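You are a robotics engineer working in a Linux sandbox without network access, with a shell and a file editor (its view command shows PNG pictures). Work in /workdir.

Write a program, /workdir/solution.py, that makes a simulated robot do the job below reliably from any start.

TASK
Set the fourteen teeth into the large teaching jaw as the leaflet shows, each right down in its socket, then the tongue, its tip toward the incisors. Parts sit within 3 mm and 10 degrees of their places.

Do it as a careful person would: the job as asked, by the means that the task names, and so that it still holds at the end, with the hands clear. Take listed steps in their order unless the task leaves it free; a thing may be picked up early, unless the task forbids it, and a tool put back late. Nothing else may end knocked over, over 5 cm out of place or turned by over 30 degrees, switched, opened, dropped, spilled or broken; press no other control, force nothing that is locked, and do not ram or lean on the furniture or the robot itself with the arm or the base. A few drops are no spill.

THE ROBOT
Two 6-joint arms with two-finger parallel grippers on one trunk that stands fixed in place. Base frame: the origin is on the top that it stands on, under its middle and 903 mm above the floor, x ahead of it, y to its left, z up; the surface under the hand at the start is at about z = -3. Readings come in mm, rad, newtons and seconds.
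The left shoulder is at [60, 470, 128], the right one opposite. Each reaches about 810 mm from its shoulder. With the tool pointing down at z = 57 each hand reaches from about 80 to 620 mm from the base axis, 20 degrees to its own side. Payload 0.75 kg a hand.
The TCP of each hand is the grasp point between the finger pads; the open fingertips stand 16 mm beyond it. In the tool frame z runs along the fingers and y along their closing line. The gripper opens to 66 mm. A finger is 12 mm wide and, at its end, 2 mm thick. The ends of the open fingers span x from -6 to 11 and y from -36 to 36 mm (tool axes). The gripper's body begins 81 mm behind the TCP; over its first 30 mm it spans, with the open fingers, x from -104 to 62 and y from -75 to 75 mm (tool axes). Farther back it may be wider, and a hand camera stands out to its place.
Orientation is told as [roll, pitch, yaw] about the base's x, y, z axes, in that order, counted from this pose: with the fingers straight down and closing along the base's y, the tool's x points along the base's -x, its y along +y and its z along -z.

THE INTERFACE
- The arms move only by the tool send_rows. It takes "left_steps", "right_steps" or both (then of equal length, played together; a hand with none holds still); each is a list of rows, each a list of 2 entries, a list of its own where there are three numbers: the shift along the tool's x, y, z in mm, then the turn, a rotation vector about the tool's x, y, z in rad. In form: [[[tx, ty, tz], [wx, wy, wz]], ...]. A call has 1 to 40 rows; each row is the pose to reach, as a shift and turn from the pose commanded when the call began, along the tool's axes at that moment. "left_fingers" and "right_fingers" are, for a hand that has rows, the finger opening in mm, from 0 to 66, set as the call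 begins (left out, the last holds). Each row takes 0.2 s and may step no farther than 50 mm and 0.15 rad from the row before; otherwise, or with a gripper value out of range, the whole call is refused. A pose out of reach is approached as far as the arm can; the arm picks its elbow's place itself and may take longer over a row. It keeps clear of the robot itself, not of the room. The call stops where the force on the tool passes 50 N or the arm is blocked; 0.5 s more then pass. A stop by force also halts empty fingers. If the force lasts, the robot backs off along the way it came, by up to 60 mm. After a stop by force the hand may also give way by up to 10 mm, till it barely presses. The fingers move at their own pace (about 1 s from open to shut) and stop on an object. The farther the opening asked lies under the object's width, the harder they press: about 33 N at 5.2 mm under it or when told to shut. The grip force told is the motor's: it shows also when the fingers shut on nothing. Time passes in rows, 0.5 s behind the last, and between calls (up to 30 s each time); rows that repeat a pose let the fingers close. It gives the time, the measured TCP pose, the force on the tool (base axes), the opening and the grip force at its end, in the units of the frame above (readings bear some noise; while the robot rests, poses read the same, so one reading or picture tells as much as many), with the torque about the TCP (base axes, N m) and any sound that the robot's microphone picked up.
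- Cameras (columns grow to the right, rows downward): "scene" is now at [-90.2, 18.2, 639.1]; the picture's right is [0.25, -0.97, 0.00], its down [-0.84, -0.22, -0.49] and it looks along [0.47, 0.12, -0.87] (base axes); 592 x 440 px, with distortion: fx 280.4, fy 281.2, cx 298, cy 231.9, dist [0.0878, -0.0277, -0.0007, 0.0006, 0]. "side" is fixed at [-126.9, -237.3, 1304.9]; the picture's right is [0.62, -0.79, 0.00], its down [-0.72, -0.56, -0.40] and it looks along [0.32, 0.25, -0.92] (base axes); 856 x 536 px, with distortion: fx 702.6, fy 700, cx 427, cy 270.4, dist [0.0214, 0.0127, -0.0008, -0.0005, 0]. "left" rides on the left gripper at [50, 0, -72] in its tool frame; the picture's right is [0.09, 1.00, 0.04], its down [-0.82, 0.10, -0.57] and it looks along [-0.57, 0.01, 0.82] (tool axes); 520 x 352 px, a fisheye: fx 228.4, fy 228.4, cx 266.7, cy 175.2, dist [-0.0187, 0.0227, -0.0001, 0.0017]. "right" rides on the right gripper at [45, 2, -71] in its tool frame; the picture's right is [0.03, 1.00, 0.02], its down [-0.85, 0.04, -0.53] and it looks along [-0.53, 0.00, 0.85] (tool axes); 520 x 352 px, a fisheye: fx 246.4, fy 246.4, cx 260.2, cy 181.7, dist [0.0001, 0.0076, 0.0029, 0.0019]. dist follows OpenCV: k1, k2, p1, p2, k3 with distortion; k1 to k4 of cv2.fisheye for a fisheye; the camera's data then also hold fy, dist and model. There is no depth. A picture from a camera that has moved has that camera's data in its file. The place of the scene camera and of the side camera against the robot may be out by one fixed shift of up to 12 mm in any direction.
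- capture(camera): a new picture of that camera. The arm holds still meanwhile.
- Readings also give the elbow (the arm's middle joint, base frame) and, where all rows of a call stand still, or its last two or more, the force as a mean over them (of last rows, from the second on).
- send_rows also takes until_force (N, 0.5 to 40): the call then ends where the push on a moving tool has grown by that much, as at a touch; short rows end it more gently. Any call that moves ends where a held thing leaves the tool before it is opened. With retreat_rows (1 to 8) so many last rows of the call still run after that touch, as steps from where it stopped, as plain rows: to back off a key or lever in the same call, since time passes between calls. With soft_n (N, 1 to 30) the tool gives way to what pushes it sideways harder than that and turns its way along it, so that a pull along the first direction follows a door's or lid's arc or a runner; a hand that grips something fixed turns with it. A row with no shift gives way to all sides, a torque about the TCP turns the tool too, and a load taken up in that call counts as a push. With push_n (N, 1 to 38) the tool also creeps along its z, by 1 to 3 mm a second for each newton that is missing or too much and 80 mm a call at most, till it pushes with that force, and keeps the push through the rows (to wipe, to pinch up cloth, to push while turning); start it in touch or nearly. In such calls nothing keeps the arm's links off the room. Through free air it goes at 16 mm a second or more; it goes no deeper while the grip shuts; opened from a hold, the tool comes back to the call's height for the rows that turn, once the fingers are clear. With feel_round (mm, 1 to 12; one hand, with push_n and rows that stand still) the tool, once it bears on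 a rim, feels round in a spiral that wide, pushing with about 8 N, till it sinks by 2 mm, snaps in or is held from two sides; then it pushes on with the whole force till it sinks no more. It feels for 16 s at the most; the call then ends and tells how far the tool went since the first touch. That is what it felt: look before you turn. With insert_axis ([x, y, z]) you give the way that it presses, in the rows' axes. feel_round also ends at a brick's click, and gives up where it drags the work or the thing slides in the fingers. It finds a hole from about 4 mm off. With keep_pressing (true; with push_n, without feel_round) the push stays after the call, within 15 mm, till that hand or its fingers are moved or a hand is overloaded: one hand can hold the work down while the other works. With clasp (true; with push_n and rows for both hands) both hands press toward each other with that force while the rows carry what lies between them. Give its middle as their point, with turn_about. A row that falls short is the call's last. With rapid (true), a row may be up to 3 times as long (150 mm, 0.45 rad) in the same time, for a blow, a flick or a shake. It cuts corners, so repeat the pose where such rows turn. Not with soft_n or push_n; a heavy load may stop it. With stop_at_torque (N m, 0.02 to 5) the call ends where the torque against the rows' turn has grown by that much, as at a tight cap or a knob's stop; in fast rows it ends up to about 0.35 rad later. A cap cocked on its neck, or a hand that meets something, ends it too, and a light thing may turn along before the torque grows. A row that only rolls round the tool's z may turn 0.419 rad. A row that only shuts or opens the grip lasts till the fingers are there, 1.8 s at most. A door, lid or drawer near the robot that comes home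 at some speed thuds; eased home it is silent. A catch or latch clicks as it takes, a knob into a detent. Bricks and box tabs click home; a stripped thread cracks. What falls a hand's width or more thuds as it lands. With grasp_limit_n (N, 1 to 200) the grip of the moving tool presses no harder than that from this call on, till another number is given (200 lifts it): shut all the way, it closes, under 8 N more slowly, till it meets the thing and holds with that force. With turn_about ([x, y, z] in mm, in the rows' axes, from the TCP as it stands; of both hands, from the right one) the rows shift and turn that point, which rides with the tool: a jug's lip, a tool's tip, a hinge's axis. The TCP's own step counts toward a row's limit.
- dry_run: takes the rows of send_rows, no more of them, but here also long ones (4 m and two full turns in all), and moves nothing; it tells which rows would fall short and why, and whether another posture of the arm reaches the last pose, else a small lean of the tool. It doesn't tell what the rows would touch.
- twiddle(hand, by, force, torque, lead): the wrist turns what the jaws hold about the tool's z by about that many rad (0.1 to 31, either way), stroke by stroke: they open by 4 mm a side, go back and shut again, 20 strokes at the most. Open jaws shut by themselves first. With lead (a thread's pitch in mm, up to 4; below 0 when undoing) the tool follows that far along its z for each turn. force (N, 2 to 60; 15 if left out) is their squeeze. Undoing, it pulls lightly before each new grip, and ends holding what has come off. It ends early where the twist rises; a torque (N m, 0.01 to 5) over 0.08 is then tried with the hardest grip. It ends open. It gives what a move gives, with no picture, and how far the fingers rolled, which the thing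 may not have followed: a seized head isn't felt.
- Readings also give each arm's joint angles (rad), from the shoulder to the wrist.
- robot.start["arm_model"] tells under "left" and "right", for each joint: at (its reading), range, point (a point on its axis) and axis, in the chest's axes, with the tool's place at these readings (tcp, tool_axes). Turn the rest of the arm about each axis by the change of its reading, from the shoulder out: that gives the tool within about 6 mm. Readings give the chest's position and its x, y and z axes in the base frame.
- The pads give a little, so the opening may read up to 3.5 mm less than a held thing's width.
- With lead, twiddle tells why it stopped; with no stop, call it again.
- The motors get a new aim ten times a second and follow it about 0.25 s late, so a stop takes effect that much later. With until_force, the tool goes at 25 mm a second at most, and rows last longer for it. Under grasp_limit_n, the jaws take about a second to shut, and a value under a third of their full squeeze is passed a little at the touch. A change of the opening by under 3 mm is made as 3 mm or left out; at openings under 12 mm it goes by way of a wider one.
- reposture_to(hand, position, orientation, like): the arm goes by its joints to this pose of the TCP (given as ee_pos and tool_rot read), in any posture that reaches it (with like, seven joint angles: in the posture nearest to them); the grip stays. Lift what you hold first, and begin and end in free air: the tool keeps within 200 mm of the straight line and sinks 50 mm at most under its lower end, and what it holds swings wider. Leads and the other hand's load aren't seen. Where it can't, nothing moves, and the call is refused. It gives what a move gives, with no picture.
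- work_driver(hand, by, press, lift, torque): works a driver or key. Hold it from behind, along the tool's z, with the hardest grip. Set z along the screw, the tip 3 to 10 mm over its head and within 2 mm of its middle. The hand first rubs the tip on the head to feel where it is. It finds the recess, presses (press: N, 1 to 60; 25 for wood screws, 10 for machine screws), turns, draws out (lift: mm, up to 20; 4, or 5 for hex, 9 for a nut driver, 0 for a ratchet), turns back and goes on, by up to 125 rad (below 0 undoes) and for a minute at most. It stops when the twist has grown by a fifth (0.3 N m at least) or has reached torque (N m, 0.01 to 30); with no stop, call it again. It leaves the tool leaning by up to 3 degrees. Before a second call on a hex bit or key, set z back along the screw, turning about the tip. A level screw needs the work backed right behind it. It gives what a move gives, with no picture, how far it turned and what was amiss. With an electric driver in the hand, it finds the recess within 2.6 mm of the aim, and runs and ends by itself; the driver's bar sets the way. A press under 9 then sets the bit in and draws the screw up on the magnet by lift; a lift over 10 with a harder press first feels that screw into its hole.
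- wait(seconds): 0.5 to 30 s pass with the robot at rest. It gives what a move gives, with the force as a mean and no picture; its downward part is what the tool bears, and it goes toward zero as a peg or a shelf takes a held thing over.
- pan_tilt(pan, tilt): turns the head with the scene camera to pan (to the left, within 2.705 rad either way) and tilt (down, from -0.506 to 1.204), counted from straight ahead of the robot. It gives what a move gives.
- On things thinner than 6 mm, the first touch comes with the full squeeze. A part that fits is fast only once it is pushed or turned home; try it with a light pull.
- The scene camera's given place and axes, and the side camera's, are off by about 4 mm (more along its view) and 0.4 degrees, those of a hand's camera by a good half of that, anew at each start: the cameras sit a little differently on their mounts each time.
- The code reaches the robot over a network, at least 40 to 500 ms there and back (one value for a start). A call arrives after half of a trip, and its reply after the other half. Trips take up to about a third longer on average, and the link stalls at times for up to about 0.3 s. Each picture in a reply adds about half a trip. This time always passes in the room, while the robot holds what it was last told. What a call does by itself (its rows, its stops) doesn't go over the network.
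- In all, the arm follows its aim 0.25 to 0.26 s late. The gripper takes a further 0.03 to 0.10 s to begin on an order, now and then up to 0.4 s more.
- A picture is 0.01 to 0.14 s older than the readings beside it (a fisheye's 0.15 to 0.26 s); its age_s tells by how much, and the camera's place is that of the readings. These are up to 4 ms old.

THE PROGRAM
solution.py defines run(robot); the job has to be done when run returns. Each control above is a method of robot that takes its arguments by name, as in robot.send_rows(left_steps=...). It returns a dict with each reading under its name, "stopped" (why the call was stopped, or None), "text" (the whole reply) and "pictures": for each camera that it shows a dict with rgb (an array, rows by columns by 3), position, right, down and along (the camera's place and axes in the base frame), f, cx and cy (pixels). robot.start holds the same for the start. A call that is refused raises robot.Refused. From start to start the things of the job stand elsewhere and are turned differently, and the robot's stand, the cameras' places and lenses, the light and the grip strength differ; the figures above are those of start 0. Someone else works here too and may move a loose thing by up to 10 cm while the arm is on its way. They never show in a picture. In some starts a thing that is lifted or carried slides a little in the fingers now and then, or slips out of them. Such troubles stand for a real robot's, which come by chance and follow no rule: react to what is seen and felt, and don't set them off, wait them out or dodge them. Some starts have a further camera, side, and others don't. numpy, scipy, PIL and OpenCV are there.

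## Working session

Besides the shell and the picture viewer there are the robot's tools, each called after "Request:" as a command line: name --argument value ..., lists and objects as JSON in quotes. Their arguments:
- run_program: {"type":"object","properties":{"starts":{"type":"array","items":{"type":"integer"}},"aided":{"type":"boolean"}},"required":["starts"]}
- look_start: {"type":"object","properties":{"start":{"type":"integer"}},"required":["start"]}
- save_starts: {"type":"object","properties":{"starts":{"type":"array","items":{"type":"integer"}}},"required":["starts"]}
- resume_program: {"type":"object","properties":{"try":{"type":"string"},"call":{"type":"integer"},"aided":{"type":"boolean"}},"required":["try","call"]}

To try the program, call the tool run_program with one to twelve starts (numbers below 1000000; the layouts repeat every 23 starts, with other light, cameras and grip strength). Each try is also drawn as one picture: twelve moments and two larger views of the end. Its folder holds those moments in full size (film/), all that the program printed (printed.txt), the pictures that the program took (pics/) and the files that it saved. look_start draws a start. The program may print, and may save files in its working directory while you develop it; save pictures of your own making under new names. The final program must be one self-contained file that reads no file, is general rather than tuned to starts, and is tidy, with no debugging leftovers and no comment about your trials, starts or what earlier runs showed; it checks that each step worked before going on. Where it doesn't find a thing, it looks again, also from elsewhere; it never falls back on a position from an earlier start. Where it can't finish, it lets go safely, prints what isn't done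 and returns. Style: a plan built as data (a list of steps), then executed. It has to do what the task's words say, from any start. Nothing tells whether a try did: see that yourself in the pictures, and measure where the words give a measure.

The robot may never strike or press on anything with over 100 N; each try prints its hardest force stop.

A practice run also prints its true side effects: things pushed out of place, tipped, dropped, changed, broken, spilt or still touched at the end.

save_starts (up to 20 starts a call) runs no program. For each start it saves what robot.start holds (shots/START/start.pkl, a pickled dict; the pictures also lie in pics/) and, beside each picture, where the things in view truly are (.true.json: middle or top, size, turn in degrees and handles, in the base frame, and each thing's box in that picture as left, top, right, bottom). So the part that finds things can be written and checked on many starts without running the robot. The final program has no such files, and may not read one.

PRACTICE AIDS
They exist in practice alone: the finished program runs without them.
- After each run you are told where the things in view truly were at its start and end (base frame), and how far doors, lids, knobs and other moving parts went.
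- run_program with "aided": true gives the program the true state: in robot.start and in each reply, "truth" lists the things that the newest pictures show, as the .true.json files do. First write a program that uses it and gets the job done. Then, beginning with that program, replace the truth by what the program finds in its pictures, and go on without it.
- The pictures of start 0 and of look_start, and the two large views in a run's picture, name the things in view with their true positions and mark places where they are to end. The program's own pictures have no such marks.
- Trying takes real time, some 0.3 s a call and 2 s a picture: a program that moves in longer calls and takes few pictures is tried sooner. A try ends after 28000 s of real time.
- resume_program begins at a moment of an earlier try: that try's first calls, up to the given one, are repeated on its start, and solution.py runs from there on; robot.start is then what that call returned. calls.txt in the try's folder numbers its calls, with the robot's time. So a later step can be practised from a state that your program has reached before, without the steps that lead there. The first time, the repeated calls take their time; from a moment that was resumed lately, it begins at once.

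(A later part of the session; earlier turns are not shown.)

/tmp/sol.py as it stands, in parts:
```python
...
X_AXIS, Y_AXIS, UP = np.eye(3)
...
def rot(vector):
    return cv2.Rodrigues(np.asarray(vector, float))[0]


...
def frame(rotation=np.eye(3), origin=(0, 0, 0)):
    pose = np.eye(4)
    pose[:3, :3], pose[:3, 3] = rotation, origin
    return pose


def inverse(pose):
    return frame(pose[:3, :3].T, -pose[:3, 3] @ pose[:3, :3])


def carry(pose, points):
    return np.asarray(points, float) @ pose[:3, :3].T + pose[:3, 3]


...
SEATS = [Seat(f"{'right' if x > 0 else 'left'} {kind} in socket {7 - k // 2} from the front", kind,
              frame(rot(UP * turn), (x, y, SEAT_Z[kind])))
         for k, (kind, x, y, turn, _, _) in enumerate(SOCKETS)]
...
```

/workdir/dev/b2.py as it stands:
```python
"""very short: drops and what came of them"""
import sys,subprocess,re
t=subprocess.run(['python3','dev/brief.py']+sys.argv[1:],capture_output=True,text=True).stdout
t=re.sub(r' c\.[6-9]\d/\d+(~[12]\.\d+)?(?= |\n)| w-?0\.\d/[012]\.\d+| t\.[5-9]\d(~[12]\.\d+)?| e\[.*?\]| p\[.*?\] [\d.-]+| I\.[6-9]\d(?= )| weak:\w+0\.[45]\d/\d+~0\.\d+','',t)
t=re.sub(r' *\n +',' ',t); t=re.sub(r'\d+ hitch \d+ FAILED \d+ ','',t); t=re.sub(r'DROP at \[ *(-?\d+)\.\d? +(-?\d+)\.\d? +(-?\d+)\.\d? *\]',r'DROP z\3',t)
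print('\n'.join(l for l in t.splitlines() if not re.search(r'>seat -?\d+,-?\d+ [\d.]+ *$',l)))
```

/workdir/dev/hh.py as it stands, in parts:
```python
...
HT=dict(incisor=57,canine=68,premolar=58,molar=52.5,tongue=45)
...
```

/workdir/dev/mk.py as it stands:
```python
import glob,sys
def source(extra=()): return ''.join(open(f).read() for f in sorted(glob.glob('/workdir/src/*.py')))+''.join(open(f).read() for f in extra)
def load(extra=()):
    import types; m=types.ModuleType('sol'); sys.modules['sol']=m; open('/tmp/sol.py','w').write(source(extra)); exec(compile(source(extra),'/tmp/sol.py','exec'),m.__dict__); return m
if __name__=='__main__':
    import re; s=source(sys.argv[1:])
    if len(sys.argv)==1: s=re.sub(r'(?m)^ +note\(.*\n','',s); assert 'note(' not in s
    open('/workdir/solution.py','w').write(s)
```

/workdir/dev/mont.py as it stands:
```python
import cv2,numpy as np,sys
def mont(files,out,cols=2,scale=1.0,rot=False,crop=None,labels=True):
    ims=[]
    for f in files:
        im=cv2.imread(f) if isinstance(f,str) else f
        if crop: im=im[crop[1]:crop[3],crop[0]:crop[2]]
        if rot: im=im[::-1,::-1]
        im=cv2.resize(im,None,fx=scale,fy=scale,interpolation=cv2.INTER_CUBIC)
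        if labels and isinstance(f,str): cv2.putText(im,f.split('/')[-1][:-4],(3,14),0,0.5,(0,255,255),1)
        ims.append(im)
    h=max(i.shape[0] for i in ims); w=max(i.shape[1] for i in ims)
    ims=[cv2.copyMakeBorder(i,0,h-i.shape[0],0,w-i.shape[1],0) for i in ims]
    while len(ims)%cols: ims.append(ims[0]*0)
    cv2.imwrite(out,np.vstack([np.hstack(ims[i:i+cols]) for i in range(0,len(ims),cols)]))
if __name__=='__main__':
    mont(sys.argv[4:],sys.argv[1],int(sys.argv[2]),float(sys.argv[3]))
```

Request:
run_program --starts '[33,101,102,103,104,105,106,107,108,109,110,111]'

```text
start 33: the program ran to its end; ended at 924 s after 455 calls; force stops 0; side effects: none; picture: runs/028_start33/film.png
truly, at the start (base frame, mm): large incisor middle [196.0, 202.0, 31.0], turned 25.0 degrees; large incisor middle [272.0, -159.0, 34.0], turned -145.0 degrees; large canine middle [263.0, 241.0, 36.0], turned -164.0 degrees; large premolar middle [158.0, -276.0, 23.0], turned 175.0 degrees; large premolar middle [308.0, 173.0, 31.0], turned 115.0 degrees; large molar middle [336.0, -186.0, 28.0], turned 170.0 degrees; large molar middle [156.0, 26.0, 21.0], turned -106.0 degrees; large incisor middle [275.0, -239.0, 33.0], turned -88.0 degrees; large incisor middle [327.0, 282.0, 31.0], turned -57.0 degrees; large canine middle [217.0, -161.0, 39.0], turned -67.0 degrees; large premolar middle [291.0, 303.0, 31.0], turned -23.0 degrees; large premolar middle [158.0, -29.0, 23.0], turned -154.0 degrees; large molar middle [347.0, 207.0, 28.0], turned 49.0 degrees; large molar middle [248.0, 140.0, 28.0], turned 105.0 degrees; model tongue middle [406.0, -198.0, 27.0], turned -88.0 degrees; large teaching jaw middle [312.0, 13.0, 32.0],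 turned -88.0 degrees
truly, at the end (base frame, mm): large incisor middle [255.0, 37.0, 58.0], turned 67.0 degrees; large incisor middle [251.0, 2.0, 58.0], turned -77.0 degrees; large canine middle [266.0, 54.0, 57.0], turned 50.0 degrees; large premolar middle [286.0, -44.0, 56.0], turned 148.0 degrees; large premolar middle [282.0, 68.0, 56.0], turned -146.0 degrees; large molar middle [333.0, -62.0, 57.0], turned -12.0 degrees; large molar middle [366.0, -67.0, 57.0], turned -5.0 degrees; large incisor middle [256.0, -15.0, 58.0], turned 118.0 degrees; large incisor middle [250.0, 20.0, 58.0], turned 83.0 degrees; large canine middle [268.0, -31.0, 57.0], turned 131.0 degrees; large premolar middle [301.0, 79.0, 56.0], turned -154.0 degrees; large premolar middle [305.0, -54.0, 56.0], turned 160.0 degrees; large molar middle [360.0, 96.0, 57.0], turned 9.0 degrees; large molar middle [327.0, 89.0, 57.0], turned -164.0 degrees; model tongue middle [349.0, 14.0, 43.0], turned -178.0 degrees; rumpled scrub top middle [282.0, 494.0, 38.0], its own corners (two of the hem, then the upper outer ends) [[293.0, 400.0, -2.0], [262.0, 504.0, -4.0], [414.0, 418.0, 6.0], [225.0, 423.0, -5.0]], the middle of its top edge [310.0, 606.0, -1.0], 12% lying open
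real 1239 cpu 89

start 101: the program ran to its end; ended at 988 s after 451 calls; force stops 0; side effects: none; picture: runs/028_start101/film.png
truly, at the start (base frame, mm): large incisor middle [260.0, 171.0, 28.0], turned 0.0 degrees; large incisor middle [309.0, -177.0, 25.0], turned -107.0 degrees; large canine middle [319.0, 267.0, 31.0], turned 62.0 degrees; large premolar middle [502.0, -272.0, 19.0], turned -163.0 degrees; large premolar middle [395.0, 205.0, 26.0], turned 164.0 degrees; large molar middle [360.0, -160.0, 27.0], turned 99.0 degrees; large molar middle [440.0, 312.0, 16.0], turned -59.0 degrees; large incisor middle [305.0, -237.0, 29.0], turned 47.0 degrees; large incisor middle [357.0, 248.0, 25.0], turned 89.0 degrees; large canine middle [232.0, -154.0, 31.0], turned 90.0 degrees; large premolar middle [211.0, 319.0, 19.0], turned 34.0 degrees; large premolar middle [211.0, -291.0, 19.0], turned 112.0 degrees; large molar middle [466.0, 159.0, 23.0], turned 139.0 degrees; large molar middle [329.0, 206.0, 23.0], turned 166.0 degrees; model tongue middle [433.0, -204.0, 22.0], turned -91.0 degrees; large teaching jaw middle [354.0, 5.0, 26.0], turned -91.0 degrees
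truly, at the end (base frame, mm): large incisor middle [300.0, 31.0, 52.0], turned 64.0 degrees; large incisor middle [294.0, -3.0, 52.0], turned 99.0 degrees; large canine middle [311.0, 47.0, 51.0], turned 46.0 degrees; large premolar middle [325.0, -49.0, 50.0], turned -34.0 degrees; large premolar middle [327.0, 59.0, 50.0], turned 32.0 degrees; large molar middle [370.0, -69.0, 51.0], turned -17.0 degrees; large molar middle [373.0, 78.0, 51.0], turned -167.0 degrees; large incisor middle [299.0, -20.0, 52.0], turned 116.0 degrees; large incisor middle [295.0, 15.0, 52.0], turned 81.0 degrees; large canine middle [309.0, -35.0, 51.0], turned -48.0 degrees; large premolar middle [347.0, 69.0, 50.0], turned -157.0 degrees; large premolar middle [344.0, -60.0, 50.0], turned 156.0 degrees; large molar middle [404.0, 83.0, 51.0], turned -175.0 degrees; large molar middle [401.0, -75.0, 51.0], turned 170.0 degrees; model tongue middle [390.0, 4.0, 37.0], turned 179.0 degrees; rumpled scrub top middle [351.0, 486.0, 34.0], its own corners (two of the hem, then the upper outer ends) [[357.0, 392.0, -6.0], [332.0, 497.0, -8.0], [478.0, 403.0, 2.0], [290.0, 419.0, -9.0]], the middle of its top edge [385.0, 596.0, -5.0], 12% lying open
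real 1248 cpu 84

start 102: the program ran to its end; ended at 997 s after 459 calls; force stops 0; side effects: none; picture: runs/028_start102/film.png
truly, at the start (base frame, mm): large incisor middle [196.0, 202.0, 31.0], turned 25.0 degrees; large incisor middle [272.0, -159.0, 34.0], turned -145.0 degrees; large canine middle [263.0, 241.0, 36.0], turned -164.0 degrees; large premolar middle [158.0, -276.0, 23.0], turned 175.0 degrees; large premolar middle [308.0, 173.0, 31.0], turned 115.0 degrees; large molar middle [336.0, -186.0, 28.0], turned 170.0 degrees; large molar middle [156.0, 26.0, 21.0], turned -106.0 degrees; large incisor middle [275.0, -239.0, 33.0], turned -88.0 degrees; large incisor middle [327.0, 282.0, 31.0], turned -57.0 degrees; large canine middle [217.0, -161.0, 39.0], turned -67.0 degrees; large premolar middle [291.0, 303.0, 31.0], turned -23.0 degrees; large premolar middle [158.0, -29.0, 23.0], turned -154.0 degrees; large molar middle [347.0, 207.0, 28.0], turned 49.0 degrees; large molar middle [248.0, 140.0, 28.0], turned 105.0 degrees; model tongue middle [406.0, -198.0, 27.0], turned -88.0 degrees; large teaching jaw middle [312.0, 13.0, 32.0], turned -88.0 degrees
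truly, at the end (base frame, mm): large incisor middle [250.0, 1.0, 58.0], turned -80.0 degrees; large incisor middle [257.0, -15.0, 58.0], turned 123.0 degrees; large canine middle [265.0, 54.0, 57.0], turned 49.0 degrees; large premolar middle [306.0, -55.0, 56.0], turned 159.0 degrees; large premolar middle [282.0, 68.0, 56.0], turned -145.0 degrees; large molar middle [333.0, -62.0, 57.0], turned -12.0 degrees; large molar middle [366.0, -67.0, 57.0], turned -5.0 degrees; large incisor middle [254.0, 37.0, 58.0], turned -114.0 degrees; large incisor middle [250.0, 20.0, 58.0], turned 83.0 degrees; large canine middle [268.0, -31.0, 57.0], turned 130.0 degrees; large premolar middle [301.0, 79.0, 56.0], turned -155.0 degrees; large premolar middle [286.0, -44.0, 56.0], turned 148.0 degrees; large molar middle [360.0, 97.0, 57.0], turned -171.0 degrees; large molar middle [327.0, 89.0, 57.0], turned -165.0 degrees; model tongue middle [349.0, 14.0, 43.0], turned -178.0 degrees; rumpled scrub top middle [282.0, 494.0, 38.0], its own corners (two of the hem, then the upper outer ends) [[293.0, 400.0, -2.0], [262.0, 504.0, -4.0], [414.0, 418.0, 6.0], [225.0, 423.0, -5.0]], the middle of its top edge [310.0, 606.0, -1.0], 12% lying open
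real 1290 cpu 87

start 103: the program ran to its end; ended at 1239 s after 597 calls; force stops 0; side effects: none; picture: runs/028_start103/film.png
truly, at the start (base frame, mm): large incisor middle [239.0, 146.0, 29.0], turned -70.0 degrees; large incisor middle [307.0, -191.0, 29.0], turned -80.0 degrees; large canine middle [273.0, 238.0, 35.0], turned 48.0 degrees; large premolar middle [500.0, -275.0, 30.0], turned 72.0 degrees; large premolar middle [493.0, 69.0, 11.0], turned 94.0 degrees; large molar middle [359.0, -187.0, 27.0], turned 34.0 degrees; large molar middle [466.0, 259.0, 20.0], turned 174.0 degrees; large incisor middle [322.0, -265.0, 29.0], turned 19.0 degrees; large incisor middle [329.0, 216.0, 29.0], turned -146.0 degrees; large canine middle [279.0, -204.0, 38.0], turned -10.0 degrees; large premolar middle [218.0, 49.0, 30.0], turned 166.0 degrees; large premolar middle [246.0, -304.0, 22.0], turned -67.0 degrees; large molar middle [376.0, 123.0, 27.0], turned 25.0 degrees; large molar middle [364.0, 173.0, 27.0], turned -177.0 degrees; model tongue middle [467.0, -223.0, 26.0], turned -83.0 degrees; large teaching jaw middle [356.0, -25.0, 30.0], turned -83.0 degrees
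truly, at the end (base frame, mm): large incisor middle [297.0, -7.0, 57.0], turned 72.0 degrees; large incisor middle [305.0, -58.0, 57.0], turned 124.0 degrees; large canine middle [307.0, 11.0, 55.0], turned 54.0 degrees; large premolar middle [356.0, -92.0, 54.0], turned -13.0 degrees; large premolar middle [340.0, 39.0, 54.0], turned 31.0 degrees; large molar middle [382.0, -97.0, 55.0], turned -7.0 degrees; large molar middle [364.0, 51.0, 55.0], turned -160.0 degrees; large incisor middle [297.0, -41.0, 57.0], turned -75.0 degrees; large incisor middle [295.0, -25.0, 57.0], turned -92.0 degrees; large canine middle [317.0, -72.0, 55.0], turned 144.0 degrees; large premolar middle [322.0, 26.0, 54.0], turned -139.0 degrees; large premolar middle [336.0, -84.0, 54.0], turned 153.0 degrees; large molar middle [395.0, 61.0, 55.0], turned 13.0 degrees; large molar middle [415.0, -99.0, 55.0], turned 1.0 degrees; model tongue middle [393.0, -20.0, 41.0], turned -173.0 degrees; rumpled scrub top middle [282.0, 451.0, 37.0], its own corners (two of the hem, then the upper outer ends) [[302.0, 359.0, -3.0], [262.0, 459.0, -5.0], [420.0, 388.0, 6.0], [231.0, 375.0, -5.0]], the middle of its top edge [300.0, 565.0, -1.0], 12% lying open
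real 1655 cpu 126

start 104: the program ran to its end; ended at 1183 s after 565 calls; force stops 0; side effects: none; picture: runs/028_start104/film.png
truly, at the start (base frame, mm): large incisor middle [257.0, 142.0, 31.0], turned -23.0 degrees; large incisor middle [277.0, -177.0, 31.0], turned -9.0 degrees; large canine middle [320.0, 238.0, 39.0], turned 65.0 degrees; large premolar middle [303.0, -319.0, 10.0], turned 171.0 degrees; large premolar middle [377.0, 158.0, 34.0], turned 69.0 degrees; large molar middle [351.0, -207.0, 28.0], turned 71.0 degrees; large molar middle [361.0, 313.0, 21.0], turned 115.0 degrees; large incisor middle [290.0, -221.0, 31.0], turned 0.0 degrees; large incisor middle [380.0, 236.0, 34.0], turned 54.0 degrees; large canine middle [222.0, -163.0, 36.0], turned -79.0 degrees; large premolar middle [485.0, 245.0, 24.0], turned 115.0 degrees; large premolar middle [396.0, -304.0, 24.0], turned 36.0 degrees; large molar middle [421.0, 196.0, 28.0], turned -47.0 degrees; large molar middle [284.0, 117.0, 28.0], turned 11.0 degrees; model tongue middle [427.0, -216.0, 28.0], turned -89.0 degrees; large teaching jaw middle [350.0, -6.0, 32.0], turned -92.0 degrees
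truly, at the end (base frame, mm): large incisor middle [291.0, 4.0, 58.0], turned 79.0 degrees; large incisor middle [294.0, -30.0, 58.0], turned -66.0 degrees; large canine middle [307.0, 36.0, 56.0], turned 49.0 degrees; large premolar middle [340.0, -70.0, 55.0], turned 155.0 degrees; large premolar middle [324.0, 49.0, 55.0], turned 32.0 degrees; large molar middle [365.0, -80.0, 56.0], turned 165.0 degrees; large molar middle [369.0, 67.0, 56.0], turned -168.0 degrees; large incisor middle [290.0, -13.0, 58.0], turned 96.0 degrees; large incisor middle [296.0, 21.0, 58.0], turned 62.0 degrees; large canine middle [305.0, -46.0, 56.0], turned 132.0 degrees; large premolar middle [344.0, 59.0, 55.0], turned 21.0 degrees; large premolar middle [321.0, -60.0, 55.0], turned -34.0 degrees; large molar middle [397.0, -86.0, 56.0], turned -8.0 degrees; large molar middle [401.0, 72.0, 56.0], turned -175.0 degrees; model tongue middle [386.0, -7.0, 42.0], turned 178.0 degrees; rumpled scrub top middle [352.0, 476.0, 39.0], its own corners (two of the hem, then the upper outer ends) [[357.0, 382.0, -1.0], [333.0, 487.0, -3.0], [478.0, 392.0, 7.0], [290.0, 409.0, -3.0]], the middle of its top edge [387.0, 585.0, 0.0], 12% lying open
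real 1612 cpu 121

start 105: the program ran to its end; ended at 1175 s after 484 calls; force stops 0; side effects: none; picture: runs/028_start105/film.png
truly, at the start (base frame, mm): large incisor middle [245.0, 93.0, 37.0], turned -177.0 degrees; large incisor middle [333.0, -244.0, 37.0], turned -85.0 degrees; large canine middle [303.0, 156.0, 40.0], turned -89.0 degrees; large premolar middle [226.0, -314.0, 27.0], turned 79.0 degrees; large premolar middle [358.0, 124.0, 35.0], turned 87.0 degrees; large molar middle [389.0, -239.0, 35.0], turned 5.0 degrees; large molar middle [229.0, -72.0, 32.0], turned -23.0 degrees; large incisor middle [322.0, -329.0, 34.0], turned 125.0 degrees; large incisor middle [343.0, 189.0, 34.0], turned 97.0 degrees; large canine middle [277.0, -249.0, 43.0], turned 67.0 degrees; large premolar middle [188.0, 176.0, 27.0], turned -57.0 degrees; large premolar middle [258.0, -369.0, 35.0], turned 83.0 degrees; large molar middle [433.0, 110.0, 36.0], turned 107.0 degrees; large molar middle [308.0, 99.0, 35.0], turned 102.0 degrees; model tongue middle [470.0, -276.0, 31.0], turned -85.0 degrees; large teaching jaw middle [363.0, -69.0, 35.0], turned -85.0 degrees
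truly, at the end (base frame, mm): large incisor middle [304.0, -48.0, 62.0], turned -110.0 degrees; large incisor middle [300.0, -66.0, 62.0], turned 86.0 degrees; large canine middle [314.0, -31.0, 61.0], turned -127.0 degrees; large premolar middle [330.0, -14.0, 60.0], turned 39.0 degrees; large premolar middle [349.0, -3.0, 60.0], turned -152.0 degrees; large molar middle [389.0, -143.0, 61.0], turned -9.0 degrees; large molar middle [421.0, -147.0, 61.0], turned 178.0 degrees; large incisor middle [303.0, -84.0, 62.0], turned -76.0 degrees; large incisor middle [309.0, -100.0, 62.0], turned 121.0 degrees; large canine middle [322.0, -116.0, 61.0], turned -37.0 degrees; large premolar middle [361.0, -138.0, 60.0], turned 162.0 degrees; large premolar middle [340.0, -129.0, 60.0], turned 152.0 degrees; large molar middle [406.0, 18.0, 61.0], turned -171.0 degrees; large molar middle [374.0, 9.0, 61.0], turned -162.0 degrees; model tongue middle [401.0, -66.0, 47.0], turned -175.0 degrees; rumpled scrub top middle [305.0, 410.0, 41.0], its own corners (two of the hem, then the upper outer ends) [[322.0, 317.0, 1.0], [286.0, 418.0, -1.0], [442.0, 342.0, 10.0], [252.0, 335.0, -1.0]], the middle of its top edge [327.0, 523.0, 3.0], 12% lying open
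real 1472 cpu 87

start 106: the program ran to its end; ended at 984 s after 507 calls; force stops 0; side effects: none; picture: runs/028_start106/film.png
truly, at the start (base frame, mm): large incisor middle [253.0, 117.0, 36.0], turned 36.0 degrees; large incisor middle [315.0, -215.0, 36.0], turned 99.0 degrees; large canine middle [321.0, 221.0, 45.0], turned -102.0 degrees; large premolar middle [215.0, -232.0, 8.0], turned 156.0 degrees; large premolar middle [387.0, 143.0, 40.0], turned -100.0 degrees; large molar middle [388.0, -199.0, 37.0], turned -81.0 degrees; large molar middle [246.0, 298.0, 11.0], turned -166.0 degrees; large incisor middle [336.0, -282.0, 39.0], turned -88.0 degrees; large incisor middle [390.0, 206.0, 36.0], turned 162.0 degrees; large canine middle [284.0, -223.0, 42.0], turned 96.0 degrees; large premolar middle [198.0, 250.0, 29.0], turned 30.0 degrees; large premolar middle [227.0, -78.0, 29.0], turned -90.0 degrees; large molar middle [456.0, 178.0, 34.0], turned 116.0 degrees; large molar middle [326.0, 170.0, 34.0], turned 32.0 degrees; model tongue middle [467.0, -240.0, 33.0], turned -88.0 degrees; large teaching jaw middle [371.0, -29.0, 37.0], turned -88.0 degrees
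truly, at the end (base frame, mm): large incisor middle [316.0, -58.0, 64.0], turned 118.0 degrees; large incisor middle [310.0, -40.0, 64.0], turned 102.0 degrees; large canine middle [324.0, 12.0, 63.0], turned -128.0 degrees; large premolar middle [366.0, -97.0, 62.0], turned -17.0 degrees; large premolar middle [340.0, 27.0, 62.0], turned -143.0 degrees; large molar middle [392.0, -104.0, 63.0], turned 168.0 degrees; large molar middle [426.0, -108.0, 63.0], turned -5.0 degrees; large incisor middle [309.0, -22.0, 64.0], turned -95.0 degrees; large incisor middle [313.0, -5.0, 64.0], turned -113.0 degrees; large canine middle [328.0, -73.0, 63.0], turned 135.0 degrees; large premolar middle [359.0, 38.0, 62.0], turned -152.0 degrees; large premolar middle [345.0, -86.0, 62.0], turned -32.0 degrees; large molar middle [386.0, 48.0, 63.0], turned -164.0 degrees; large molar middle [418.0, 55.0, 63.0], turned 9.0 degrees; model tongue middle [409.0, -27.0, 49.0], turned -177.0 degrees; rumpled scrub top middle [337.0, 452.0, 44.0], its own corners (two of the hem, then the upper outer ends) [[349.0, 358.0, 3.0], [318.0, 462.0, 2.0], [469.0, 377.0, 12.0], [280.0, 380.0, 1.0]], the middle of its top edge [364.0, 564.0, 5.0], 12% lying open
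real 1303 cpu 95

start 107: the program ran to its end; ended at 1159 s after 577 calls; force stops 0; side effects: none; picture: runs/028_start107/film.png
truly, at the start (base frame, mm): large incisor middle [271.0, 68.0, 31.0], turned 40.0 degrees; large incisor middle [316.0, -263.0, 30.0], turned 171.0 degrees; large canine middle [337.0, 164.0, 32.0], turned -177.0 degrees; large premolar middle [398.0, -394.0, 20.0], turned -82.0 degrees; large premolar middle [498.0, 116.0, 20.0], turned -73.0 degrees; large molar middle [325.0, -302.0, 25.0], turned 174.0 degrees; large molar middle [209.0, -72.0, 17.0], turned 69.0 degrees; large incisor middle [299.0, -363.0, 27.0], turned 178.0 degrees; large incisor middle [381.0, 125.0, 27.0], turned -73.0 degrees; large canine middle [263.0, -262.0, 35.0], turned 131.0 degrees; large premolar middle [216.0, 97.0, 20.0], turned 148.0 degrees; large premolar middle [198.0, -235.0, -1.0], turned -23.0 degrees; large molar middle [452.0, 63.0, 30.0], turned 108.0 degrees; large molar middle [316.0, 111.0, 25.0], turned 157.0 degrees; model tongue middle [470.0, -357.0, 21.0], turned 78.0 degrees; large teaching jaw middle [365.0, -99.0, 28.0], turned -92.0 degrees
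truly, at the end (base frame, mm): large incisor middle [306.0, -89.0, 54.0], turned -100.0 degrees; large incisor middle [310.0, -123.0, 54.0], turned 120.0 degrees; large canine middle [323.0, -56.0, 52.0], turned -135.0 degrees; large premolar middle [336.0, -153.0, 51.0], turned 144.0 degrees; large premolar middle [359.0, -34.0, 51.0], turned -158.0 degrees; large molar middle [412.0, -179.0, 52.0], turned -9.0 degrees; large molar middle [381.0, -173.0, 52.0], turned -15.0 degrees; large incisor middle [305.0, -106.0, 54.0], turned -83.0 degrees; large incisor middle [312.0, -72.0, 54.0], turned -117.0 degrees; large canine middle [320.0, -139.0, 52.0], turned 131.0 degrees; large premolar middle [340.0, -44.0, 51.0], turned -148.0 degrees; large premolar middle [356.0, -164.0, 51.0], turned 156.0 degrees; large molar middle [417.0, -21.0, 52.0], turned -174.0 degrees; large molar middle [385.0, -26.0, 52.0], turned -167.0 degrees; model tongue middle [402.0, -100.0, 39.0], turned 179.0 degrees; rumpled scrub top middle [365.0, 383.0, 35.0], its own corners (two of the hem, then the upper outer ends) [[371.0, 289.0, -5.0], [346.0, 394.0, -7.0], [492.0, 299.0, 4.0], [303.0, 315.0, -7.0]], the middle of its top edge [400.0, 492.0, -4.0], 12% lying open
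real 1442 cpu 93

start 108: the program ran to its end; ended at 1326 s after 596 calls; force stops 0; side effects: none; picture: runs/028_start108/film.png
truly, at the start (base frame, mm): large incisor middle [233.0, 95.0, 36.0], turned 76.0 degrees; large incisor middle [298.0, -250.0, 36.0], turned 50.0 degrees; large canine middle [309.0, 156.0, 38.0], turned 50.0 degrees; large premolar middle [195.0, -251.0, 26.0], turned 140.0 degrees; large premolar middle [495.0, -53.0, 4.0], turned -157.0 degrees; large molar middle [355.0, -294.0, 31.0], turned 13.0 degrees; large molar middle [181.0, 209.0, 23.0], turned -49.0 degrees; large incisor middle [281.0, -334.0, 33.0], turned -72.0 degrees; large incisor middle [348.0, 207.0, 33.0], turned 87.0 degrees; large canine middle [242.0, -251.0, 42.0], turned -168.0 degrees; large premolar middle [485.0, 204.0, 26.0], turned -26.0 degrees; large premolar middle [217.0, -148.0, 33.0], turned -159.0 degrees; large molar middle [423.0, 100.0, 33.0], turned 1.0 degrees; large molar middle [331.0, 121.0, 31.0], turned -81.0 degrees; model tongue middle [433.0, -291.0, 30.0], turned -89.0 degrees; large teaching jaw middle [340.0, -75.0, 34.0], turned -89.0 degrees
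truly, at the end (base frame, mm): large incisor middle [283.0, -104.0, 61.0], turned -62.0 degrees; large incisor middle [278.0, -85.0, 61.0], turned -81.0 degrees; large canine middle [293.0, -33.0, 60.0], turned 49.0 degrees; large premolar middle [311.0, -18.0, 59.0], turned -146.0 degrees; large premolar middle [333.0, -143.0, 59.0], turned 154.0 degrees; large molar middle [360.0, -152.0, 60.0], turned -12.0 degrees; large molar middle [390.0, 10.0, 60.0], turned -172.0 degrees; large incisor middle [277.0, -68.0, 61.0], turned -97.0 degrees; large incisor middle [282.0, -50.0, 61.0], turned 65.0 degrees; large canine middle [295.0, -119.0, 60.0], turned -51.0 degrees; large premolar middle [330.0, -7.0, 59.0], turned 26.0 degrees; large premolar middle [313.0, -133.0, 59.0], turned -31.0 degrees; large molar middle [357.0, 2.0, 60.0], turned 15.0 degrees; large molar middle [394.0, -157.0, 60.0], turned 174.0 degrees; model tongue middle [378.0, -74.0, 45.0], turned -178.0 degrees; rumpled scrub top middle [316.0, 406.0, 40.0], its own corners (two of the hem, then the upper outer ends) [[326.0, 312.0, 0.0], [297.0, 416.0, -2.0], [447.0, 329.0, 8.0], [258.0, 335.0, -3.0]], the middle of its top edge [345.0, 517.0, 1.0], 12% lying open
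real 1621 cpu 126

start 109: the program ran to its end; ended at 1039 s after 487 calls; force stops 0; side effects: none; picture: runs/028_start109/film.png
truly, at the start (base frame, mm): large incisor middle [270.0, 100.0, 29.0], turned 48.0 degrees; large incisor middle [314.0, -243.0, 32.0], turned -6.0 degrees; large canine middle [313.0, 187.0, 38.0], turned -106.0 degrees; large premolar middle [225.0, -197.0, 30.0], turned 0.0 degrees; large premolar middle [362.0, 127.0, 30.0], turned -40.0 degrees; large molar middle [393.0, -282.0, 27.0], turned 72.0 degrees; large molar middle [477.0, 206.0, 27.0], turned 81.0 degrees; large incisor middle [335.0, -321.0, 29.0], turned -55.0 degrees; large incisor middle [371.0, 207.0, 29.0], turned 50.0 degrees; large canine middle [233.0, -258.0, 35.0], turned 150.0 degrees; large premolar middle [230.0, 244.0, 22.0], turned 162.0 degrees; large premolar middle [240.0, -350.0, 30.0], turned -69.0 degrees; large molar middle [437.0, 146.0, 27.0], turned 80.0 degrees; large molar middle [315.0, 105.0, 30.0], turned 100.0 degrees; model tongue middle [450.0, -285.0, 26.0], turned -89.0 degrees; large teaching jaw middle [358.0, -68.0, 30.0], turned -89.0 degrees
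truly, at the end (base frame, mm): large incisor middle [301.0, -42.0, 58.0], turned 65.0 degrees; large incisor middle [296.0, -78.0, 58.0], turned -78.0 degrees; large canine middle [311.0, -25.0, 56.0], turned 52.0 degrees; large premolar middle [330.0, -126.0, 55.0], turned -30.0 degrees; large premolar middle [348.0, 0.0, 55.0], turned 26.0 degrees; large molar middle [378.0, -145.0, 56.0], turned -12.0 degrees; large molar middle [408.0, 17.0, 56.0], turned 6.0 degrees; large incisor middle [301.0, -96.0, 58.0], turned -64.0 degrees; large incisor middle [295.0, -60.0, 58.0], turned -97.0 degrees; large canine middle [313.0, -112.0, 56.0], turned 133.0 degrees; large premolar middle [351.0, -136.0, 55.0], turned 158.0 degrees; large premolar middle [328.0, -10.0, 55.0], turned 34.0 degrees; large molar middle [375.0, 10.0, 56.0], turned -164.0 degrees; large molar middle [411.0, -150.0, 56.0], turned -9.0 degrees; model tongue middle [397.0, -67.0, 42.0], turned -179.0 degrees; rumpled scrub top middle [336.0, 413.0, 36.0], its own corners (two of the hem, then the upper outer ends) [[346.0, 320.0, -4.0], [317.0, 424.0, -6.0], [466.0, 335.0, 4.0], [277.0, 343.0, -7.0]], the middle of its top edge [366.0, 525.0, -3.0], 12% lying open
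real 1327 cpu 83

start 110: the program ran to its end; ended at 1041 s after 502 calls; force stops 0; side effects: none; picture: runs/028_start110/film.png
truly, at the start (base frame, mm): large incisor middle [272.0, 133.0, 33.0], turned -29.0 degrees; large incisor middle [339.0, -161.0, 33.0], turned 153.0 degrees; large canine middle [300.0, 244.0, 38.0], turned 87.0 degrees; large premolar middle [241.0, -231.0, 26.0], turned 40.0 degrees; large premolar middle [415.0, 197.0, 34.0], turned 9.0 degrees; large molar middle [389.0, -184.0, 34.0], turned 85.0 degrees; large molar middle [493.0, 297.0, 23.0], turned -66.0 degrees; large incisor middle [339.0, -245.0, 33.0], turned 26.0 degrees; large incisor middle [383.0, 237.0, 36.0], turned -102.0 degrees; large canine middle [278.0, -169.0, 38.0], turned -80.0 degrees; large premolar middle [291.0, 302.0, 5.0], turned -110.0 degrees; large premolar middle [222.0, 33.0, 26.0], turned 82.0 degrees; large molar middle [376.0, 129.0, 31.0], turned 105.0 degrees; large molar middle [311.0, 205.0, 31.0], turned -5.0 degrees; model tongue middle [467.0, -224.0, 30.0], turned -87.0 degrees; large teaching jaw middle [372.0, -14.0, 34.0], turned -87.0 degrees
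truly, at the end (base frame, mm): large incisor middle [316.0, -43.0, 61.0], turned -61.0 degrees; large incisor middle [309.0, -8.0, 61.0], turned -95.0 degrees; large canine middle [324.0, 26.0, 59.0], turned 50.0 degrees; large premolar middle [346.0, -72.0, 59.0], turned 151.0 degrees; large premolar middle [340.0, 41.0, 59.0], turned -144.0 degrees; large molar middle [393.0, -89.0, 59.0], turned -10.0 degrees; large molar middle [385.0, 62.0, 59.0], turned 15.0 degrees; large incisor middle [311.0, -27.0, 61.0], turned 101.0 degrees; large incisor middle [314.0, 9.0, 61.0], turned 71.0 degrees; large canine middle [328.0, -58.0, 59.0], turned 136.0 degrees; large premolar middle [366.0, -81.0, 59.0], turned 157.0 degrees; large premolar middle [359.0, 52.0, 59.0], turned -154.0 degrees; large molar middle [418.0, 69.0, 59.0], turned -171.0 degrees; large molar middle [425.0, -93.0, 59.0], turned 176.0 degrees; model tongue middle [408.0, -13.0, 45.0], turned -177.0 degrees; rumpled scrub top middle [335.0, 466.0, 41.0], its own corners (two of the hem, then the upper outer ends) [[348.0, 373.0, 0.0], [316.0, 476.0, -1.0], [468.0, 392.0, 9.0], [279.0, 395.0, -2.0]], the middle of its top edge [362.0, 578.0, 2.0], 12% lying open
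real 1317 cpu 96

start 111: the program ran to its end; ended at 1261 s after 529 calls; force stops 0; side effects: none; picture: runs/028_start111/film.png
truly, at the start (base frame, mm): large incisor middle [217.0, 221.0, 34.0], turned 157.0 degrees; large incisor middle [320.0, -111.0, 34.0], turned -133.0 degrees; large canine middle [277.0, 283.0, 42.0], turned 94.0 degrees; large premolar middle [434.0, -230.0, 34.0], turned -31.0 degrees; large premolar middle [451.0, 218.0, 27.0], turned -114.0 degrees; large molar middle [484.0, 87.0, 14.0], turned -85.0 degrees; large molar middle [251.0, 238.0, 31.0], turned 48.0 degrees; large incisor middle [321.0, -211.0, 37.0], turned -9.0 degrees; large incisor middle [338.0, 289.0, 37.0], turned -41.0 degrees; large canine middle [258.0, -138.0, 42.0], turned -95.0 degrees; large premolar middle [168.0, 249.0, 27.0], turned -178.0 degrees; large premolar middle [271.0, -241.0, 34.0], turned -178.0 degrees; large molar middle [368.0, 262.0, 31.0], turned 90.0 degrees; large molar middle [313.0, 232.0, 31.0], turned 16.0 degrees; model tongue middle [447.0, -162.0, 30.0], turned -84.0 degrees; large teaching jaw middle [341.0, 40.0, 35.0], turned -84.0 degrees
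truly, at the end (base frame, mm): large incisor middle [281.0, 25.0, 61.0], turned 102.0 degrees; large incisor middle [283.0, 61.0, 61.0], turned -109.0 degrees; large canine middle [292.0, 78.0, 60.0], turned 53.0 degrees; large premolar middle [340.0, -26.0, 59.0], turned -18.0 degrees; large premolar middle [325.0, 106.0, 59.0], turned -149.0 degrees; large molar middle [399.0, -35.0, 60.0], turned 177.0 degrees; large molar middle [351.0, 117.0, 60.0], turned -160.0 degrees; large incisor middle [288.0, 9.0, 61.0], turned -54.0 degrees; large incisor middle [279.0, 43.0, 61.0], turned 93.0 degrees; large canine middle [301.0, -6.0, 60.0], turned -42.0 degrees; large premolar middle [307.0, 93.0, 59.0], turned -141.0 degrees; large premolar middle [319.0, -18.0, 59.0], turned 153.0 degrees; large molar middle [366.0, -32.0, 60.0], turned -8.0 degrees; large molar middle [382.0, 126.0, 60.0], turned -168.0 degrees; model tongue middle [378.0, 45.0, 46.0], turned -174.0 degrees; rumpled scrub top middle [279.0, 516.0, 40.0], its own corners (two of the hem, then the upper outer ends) [[297.0, 425.0, 0.0], [257.0, 526.0, -1.0], [417.0, 455.0, 10.0], [226.0, 440.0, -1.0]], the middle of its top edge [298.0, 633.0, 2.0], 12% lying open
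real 1562 cpu 98
```

```bash
cd /workdir && mv dev/sol_025.py dev/sol_028.py; ls runs/028_start33 | head -20; python3 dev/b2.py runs/028_*
```

```text
calls.txt
film
film.png
log.pkl
notes.txt
pics
printed.txt
solution.py
##### runs/028_start101 15 moves
 41 stock v16 n15 pre(-322 -154 37 t1 m0.64)
##### runs/028_start102 15 moves
410 ton(212 86 30 t4 m0.76) right y10 >seat 0,38 2.87 423 hitch I.69[-1.7 -0.3 1.8|-1 -4 -2]
##### runs/028_start103 19 moves
 41 stock v16 n15 pre(-77 164 16 t62 m0.71) mol(164 -17 40 t1 m0.65) inc(161 -71 44 t0 m0.55) inc(238 -64 44 t1 m0.56)
84 mol(164 -17 40 t1 m0.65) right y10 >seat 75,17 2.71 101 hitch c.56/108
180 mol(-170 -39 43 t1 m0.84) right y30 >seat 81,50 3.71 t.49 c.46/99
316 pre(-225 -193 3 t79 m0) left x40 >holder -170,23 11.16 I.32[-0.8 -0.0 0.8|2 -12 -1] I.81[-3.9 0.1 5.5|0 -20 -1]
415 inc(237 -64 44 t0 m0.58) right x10 >seat 9,-61 3.02 c.46/58~1.71 L[-0.0 -1.7 0.4|11 -0 -1]
441 inc(9 -63 72 t11 m0.79) right x10 >seat 9,-61 3.49 c.46/36~2.48 I.63[-1.5 -0.3 2.0|1 -12 1] I.76[-3.1 -0.2 2.2|1 -9 1] c.55/55
520 inc(-188 -96 43 t0 m0.72) left y-0 >seat -26,-56 3.78 c.58/69
##### runs/028_start104 19 moves
 41 stock v16 n15 pre(340 -39 13 t68 m0.81) pre(-263 131 38 t1 m0.63)
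65 mol(-210 67 40 t2 m0.74) left y10 >seat -75,17 2.73 c.16/70~3.00 69 FAILED 78 stock v4 n15 mol(-203 82 14 t77 m0.70)
103 mol(-124 -72 40 t1 m0.78) left y10 >seat -81,50 2.98 c.54/99
209 pre(-170 23 48 t1 m0.67) left y10 >seat -56,-28 2.59~3.70 226 hitch I.81[1.0 -0.1 4.7|-0 -1 -1]
248 pre(-262 131 38 t0 m0.63) left y-0 >seat -66,-8 2.95 c.52/51
300 pre(340 -39 13 t68 m0.81) right x50 >holder 250,9 12.04 I.75[-2.2 0.2 3.0|2 3 -1]
411 inc(-149 -100 43 t1 m0.70) left x10 >seat -9,-61 3.08 c.51/50
487 inc(224 -55 43 t0 m0.74) right y-0 >seat 9,-61 3.65 t.00 526 stock v6 n15 inc(-8 -61 71 t5 m0.81)
##### runs/028_start105 16 moves
160 pre(229 -157 37 t0 m0.78) right y10 >seat -56,-28 2.82 175 hitch
197 pre(-190 12 45 t1 m0.80) left y10 >seat -66,-8 3.54 203 jaw moved? False 0.42 73
224 pre(-258 -150 38 t0 m0.76) right y-40 >seat 66,-8 6.78 234 FAILED 245 stock v4 n15 
297 can(-227 -38 52 t2 m0.70) left y10 >seat -42,-45 4.44 303 jaw moved? False 0.45 73
442 ton(212 84 31 t5 m0.74) right y10 >seat 0,38 2.72 c.59/129
##### runs/028_start106 17 moves
 41 stock v16 n15 mol(-344 -113 6 t76 m0.72) pre(194 -180 2 t81 m0.71)
##### runs/028_start107 17 moves
 41 stock v16 n15 pre(145 -185 2 t81 m0.77)
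124 mol(-170 85 46 t1 m0.85) left y30 >seat -81,50 3.71 c.49/66~1.51 c.54/76 w1.0/1.60
214 pre(145 -185 2 t81 m0.77) right y50 >seat 66,-8 7.08 t.37~1.24 236 hitch t.37~1.28 246 hitch t.37 t.47~1.50
303 pre(-250 -101 48 t0 m0.85) right y30 >seat -66,-8 4.13 t.49 t.00
362 can(-270 -36 52 t0 m0.78) right x40 >holder 170,-101 11.63 I.84[1.3 -0.1 -2.7|1 -0 -0]
##### runs/028_start108 19 moves
 41 stock v16 n15 inc(-21 168 6 t78 m0.71) 79 stock v31 n15 pre(-21 168 1 t83 m0.65)
136 mol(-194 -4 40 t1 m0.86) left y20 >seat -81,50 3.33 c.00/65 139 FAILED 148 stock v4 n15 mol(-205 84 15 t75 m0.72)
195 mol(-230 -191 7 t76 m0) right y40 >seat 81,50 4.97 206 FAILED 218 stock v4 n15 mol(-231 -191 7 t75 m0.77)
##### runs/028_start109 16 moves
358 inc(247 -27 43 t0 m0.69) right y-0 >seat 26,-56 3.19 c.45/55 t.00
##### runs/028_start110 17 moves
 41 stock v16 n15 mol(-305 137 32 t1 m0.61) pre(-332 -54 1 t85 m0.76)
349 inc(229 -44 43 t1 m0.68) right x10 >seat 9,-61 3.01 c.41/47 L[-0.2 1.3 0.2|-7 -0 -1]
422 inc(-152 -92 43 t0 m0.71) left y10 >seat 26,-56 3.83 c.59/23 weak:inc0.30/31~0.87 462 stock v6 n15 inc(9 -63 72 t7 m0.78)
462 ton(212 86 31 t2 m0.80) right y20 >seat 0,38 3.02 500 stock v6 n15 inc(9 -60 72 t6 m0.78)
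##### runs/028_start111 18 moves
 41 stock v16 n15 mol(-32 161 11 t69 m0.69)
139 mol(127 -194 6 t72 m0) right x50 >holder 170,9 11.30 I.70[-0.5 -0.4 0.3|-4 1 -1]
174 mol(171 10 43 t1 m0.76) right y-10 >seat 81,50 3.14 182 FAILED 191 stock v4 n15 mol(171 10 43 t0 m0.84)
271 pre(-167 130 38 t1 m0.72) left y10 >seat -66,-8 2.84 277 jaw moved? False 0.44 52
##### runs/028_start33 15 moves
315 inc(170 -46 47 t0 m0.72) right y-0 >seat 9,-61 3.25 c.58/54 w1.0/0.79 331 hitch I.81[0.6 0.1 -0.6|-3 8 -0]
```

View /workdir/runs/028_start103/film.png

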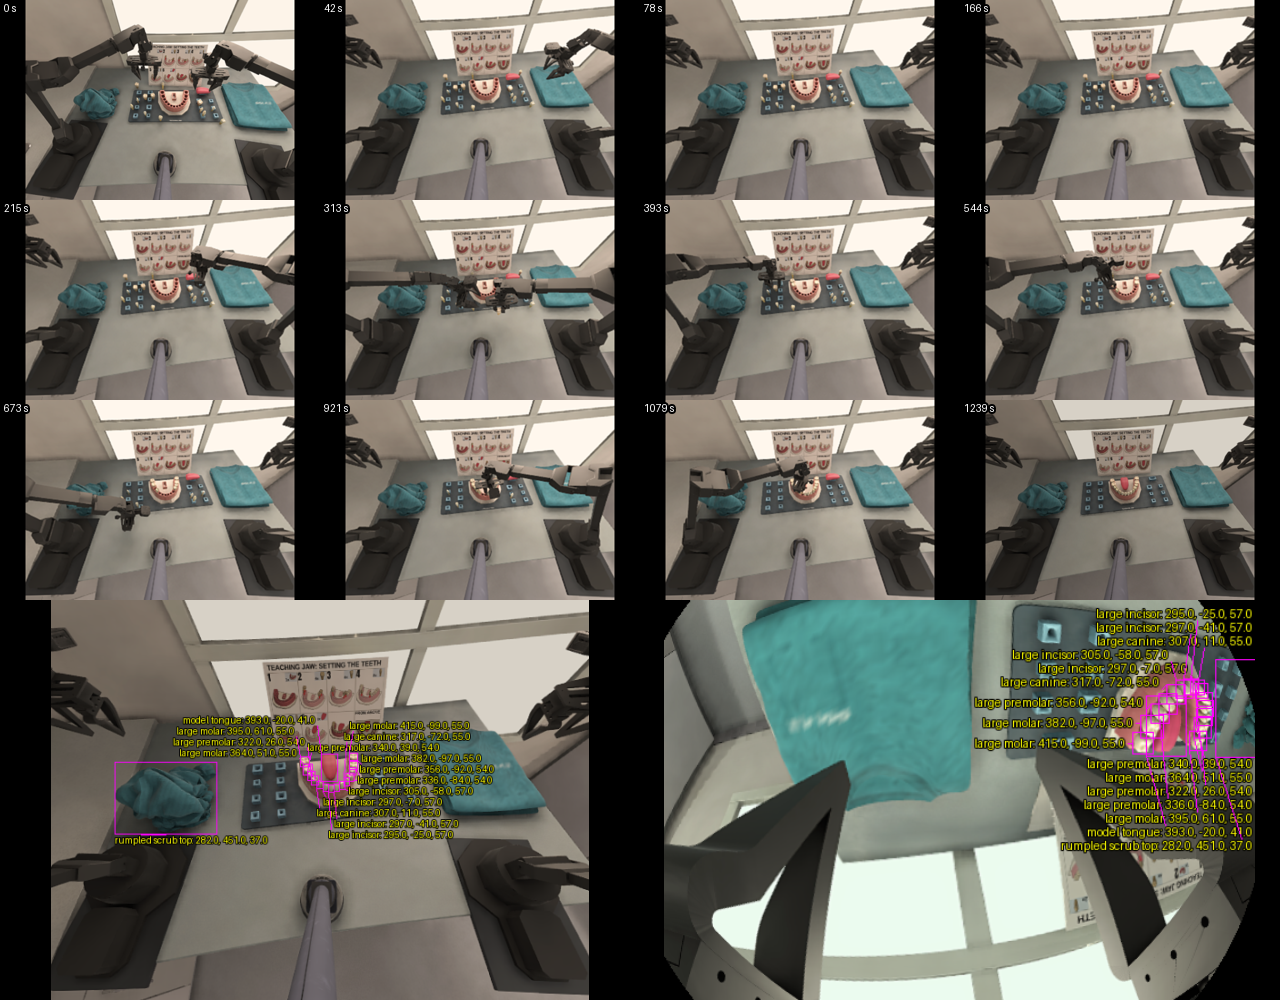

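```bash
cd /workdir && export OMP_NUM_THREADS=1; sed -n '/^224 ==/,/FAILED/p' runs/028_start105/notes.txt; sed -n '/^195 ==/,/FAILED/p' runs/028_start108/notes.txt; sed -n '/^174 ==/,/FAILED/p' runs/028_start111/notes.txt; cat dev/track.py | head -30; cat dev/rp.py dev/snap.py
```

```text
224 == pre(-258 -150 38 t0 m0.76) right y tilt -40.00 to seat [66.9 -8.8 25.2|-0 -0 -114] 6.78
228 confirm premolar 1 0.91 51 0.19
231 confirm premolar 1 0.91 70 0.24
234 FAILED
195 == mol(-230 -191 7 t76 m0.00) right y tilt 40.00 to seat [81.7 50.4 28.7|0 0 83] 4.97
199 confirm molar 1 0.83 86 0.80
203 confirm molar 1 0.83 100 0.42
206 FAILED
174 == mol(171 10 43 t1 m0.76) right y tilt -10.00 to seat [81.7 50.4 28.7|0 0 83] 3.14
176 confirm molar 1 0.95 70 0.28
179 confirm molar 1 0.94 70 0.18
182 FAILED
"""print when things changed place, from an aided log"""
import sys; sys.path.insert(0,'dev'); from fake import *
np.set_printoptions(precision=0,suppress=True,linewidth=200)
r=Replay(sys.argv[1]); a,b=(int(sys.argv[2]),int(sys.argv[3])) if len(sys.argv)>2 else (0,9999); seen=[]; last=r.start
for k,(n,kw,rep) in enumerate(r.L):
    if isinstance(rep,str): continue
    if 'time_s' in rep: last=rep
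    new=[t for t in rep.get('truth',[]) if 'centre' in t and not any(t['name']==u['name'] and np.abs(np.subtract(t['centre'],u['centre'])).max()<1.5 for u in seen)]
    seen+=new
    if a<=k<=b and (new or len(sys.argv)>2): print(k,n,[x for x in kw if 'steps' in x],len(kw.get('left_steps',kw.get('right_steps',[]))),last['time_s'],np.array(last['left_ee_pos']),np.array(last['right_ee_pos']),[(t['name'][6:],t['centre'],t['tilt']) for t in new][:4])
"""replay a run's log with the current sources: rp.py run_dir [main.py]"""
import sys,traceback; sys.path.insert(0,'dev')
import mk; from fake import Replay
def replay(d,extra=()):
    S=mk.load(['dev/log.py',*extra]); r=S.note.robot=Replay(d)
    try: S.main(r)
    except StopIteration as e: print(e)
    return S,r
if __name__=='__main__': replay(sys.argv[1],sys.argv[2:])
"""snap.py run_dir call…: replays with the sources of that run and keeps the job at the first move/look from each call on"""
import sys,pickle,copy,types; sys.path.insert(0,'dev')
import mk; from fake import Replay
d=sys.argv[1]; want=sorted(map(int,sys.argv[2:]))
src=open('dev/sol_%s.py'%d.split('/')[1][:3]).read()
S=types.ModuleType('sol'); sys.modules['sol']=S; exec(compile(src,'sol','exec'),S.__dict__)
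r=S.note.robot=Replay(d); S.note.f=open('/dev/null','w')
olook=S.Bench.look; views={}
def look(self,arm):
    v=olook(self,arm); views[r.k]=v
    if want and r.k>=want[0]:
        k=want.pop(0); rb=self.robot; self.robot=None
        for a in self.arms.values(): a.robot=None
        pickle.dump((self,{q:w for q,w in views.items() if q>r.k-45}),open(f'{d}/snap{k}.pkl','wb')); print('kept',k,r.k)
        self.robot=rb
        for a in self.arms.values(): a.robot=rb
        if not want: raise StopIteration('done')
    return v
S.Bench.look=look
try: S.main(r)
except (StopIteration,RuntimeError) as e: print(e)
```

```bash
cd /workdir && export OMP_NUM_THREADS=1; cat > dev/t45.py <<'E'
"""true end errors in aided runs"""
import sys,glob,pickle; sys.path.insert(0,'dev')
from hh import *
rows=[]
for d in sorted(glob.glob('runs/01[678]_*')+glob.glob('runs/024_*')):
    try: f=open(d+'/log.pkl','rb')
    except: continue
    last={}; T=[]
    while True:
        try: n,kw,r=pickle.load(f)
        except Exception: break
        if isinstance(r,dict) and r.get('truth'): T.append(r['truth'])
    T=[t for t in T[-12:] if sum(x['name'].split()[-1] in HT for x in t)==15 and any('jaw' in x['name'] for x in t)]
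    if not T: print(d,'none'); continue
    t=T[-1]; j=[x for x in t if 'jaw' in x['name']][0]; sc=np.mean([x['size'][2]/68 for x in t if 'canine' in x['name']])
    K=inverse(frame(rot(UP*np.radians(j['yaw'])),[*j['centre'][:2],j['foot_top_z'][0]]))
    for x in t:
        k=x['name'].split()[-1]
        if k in HT:
            p=carry(K,x['centre'])/sc; s=min((s for s in SEATS if s.kind==k),key=lambda s:np.linalg.norm(s.in_jaw[:2,3]-p[:2]))
            sp=(x['yaw']-j['yaw']-np.degrees(np.arctan2(s.in_jaw[1,0],s.in_jaw[0,0]))+90)%180-90
            rows.append((d,k,*(p-s.in_jaw[:3,3]-UP*HT[k]/2),sp,x['tilt']))
for k in HT:
    A=np.array([r[2:] for r in rows if r[1]==k]); A=A[abs(A[:,:2]).max(1)<8]; print(k,len(A),'mean',A.mean(0),'sd',A.std(0),'top spins',np.sort(abs(A[:,3]))[-6:],'tilts',np.sort(A[:,4])[-3:],'z',np.sort(A[:,2])[-3:])
E
timeout 560 python3 dev/t45.py
```

```text
incisor 119 mean [ 0.  -0.5  0.1  0.3  0. ] sd [0.5 0.5 0.4 1.6 0. ] top spins [3.8 4.4 4.4 4.4 4.8 5.8] tilts [0. 0. 0.] z [1. 1. 1.]
canine 60 mean [ 0.  -0.6  0.1  0.3  0. ] sd [0.5 0.6 0.4 1.8 0. ] top spins [3.2 3.2 3.8 4.8 5.2 5.2] tilts [0. 0. 0.] z [0.6 1.  1. ]
premolar 120 mean [-0.  -0.5 -0.2  0.1  0. ] sd [0.5 0.6 0.3 1.3 0. ] top spins [3.5 3.5 3.5 4.5 4.5 4.7] tilts [0. 0. 0.] z [0.6 0.6 0.6]
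molar 117 mean [-0.  -0.3 -0.1  0.3  0. ] sd [0.6 0.6 0.4 1.  0. ] top spins [2.8 2.9 2.9 3.1 3.2 4.1] tilts [0. 0. 0.] z [0.9 0.9 0.9]
tongue 20 mean [-0.2 -1.7  0.4  0.1  0. ] sd [0.6 0.5 0.4 0.3 0. ] top spins [0. 0. 0. 0. 1. 1.] tilts [0. 0. 0.] z [0.8 1.  1.4]
```

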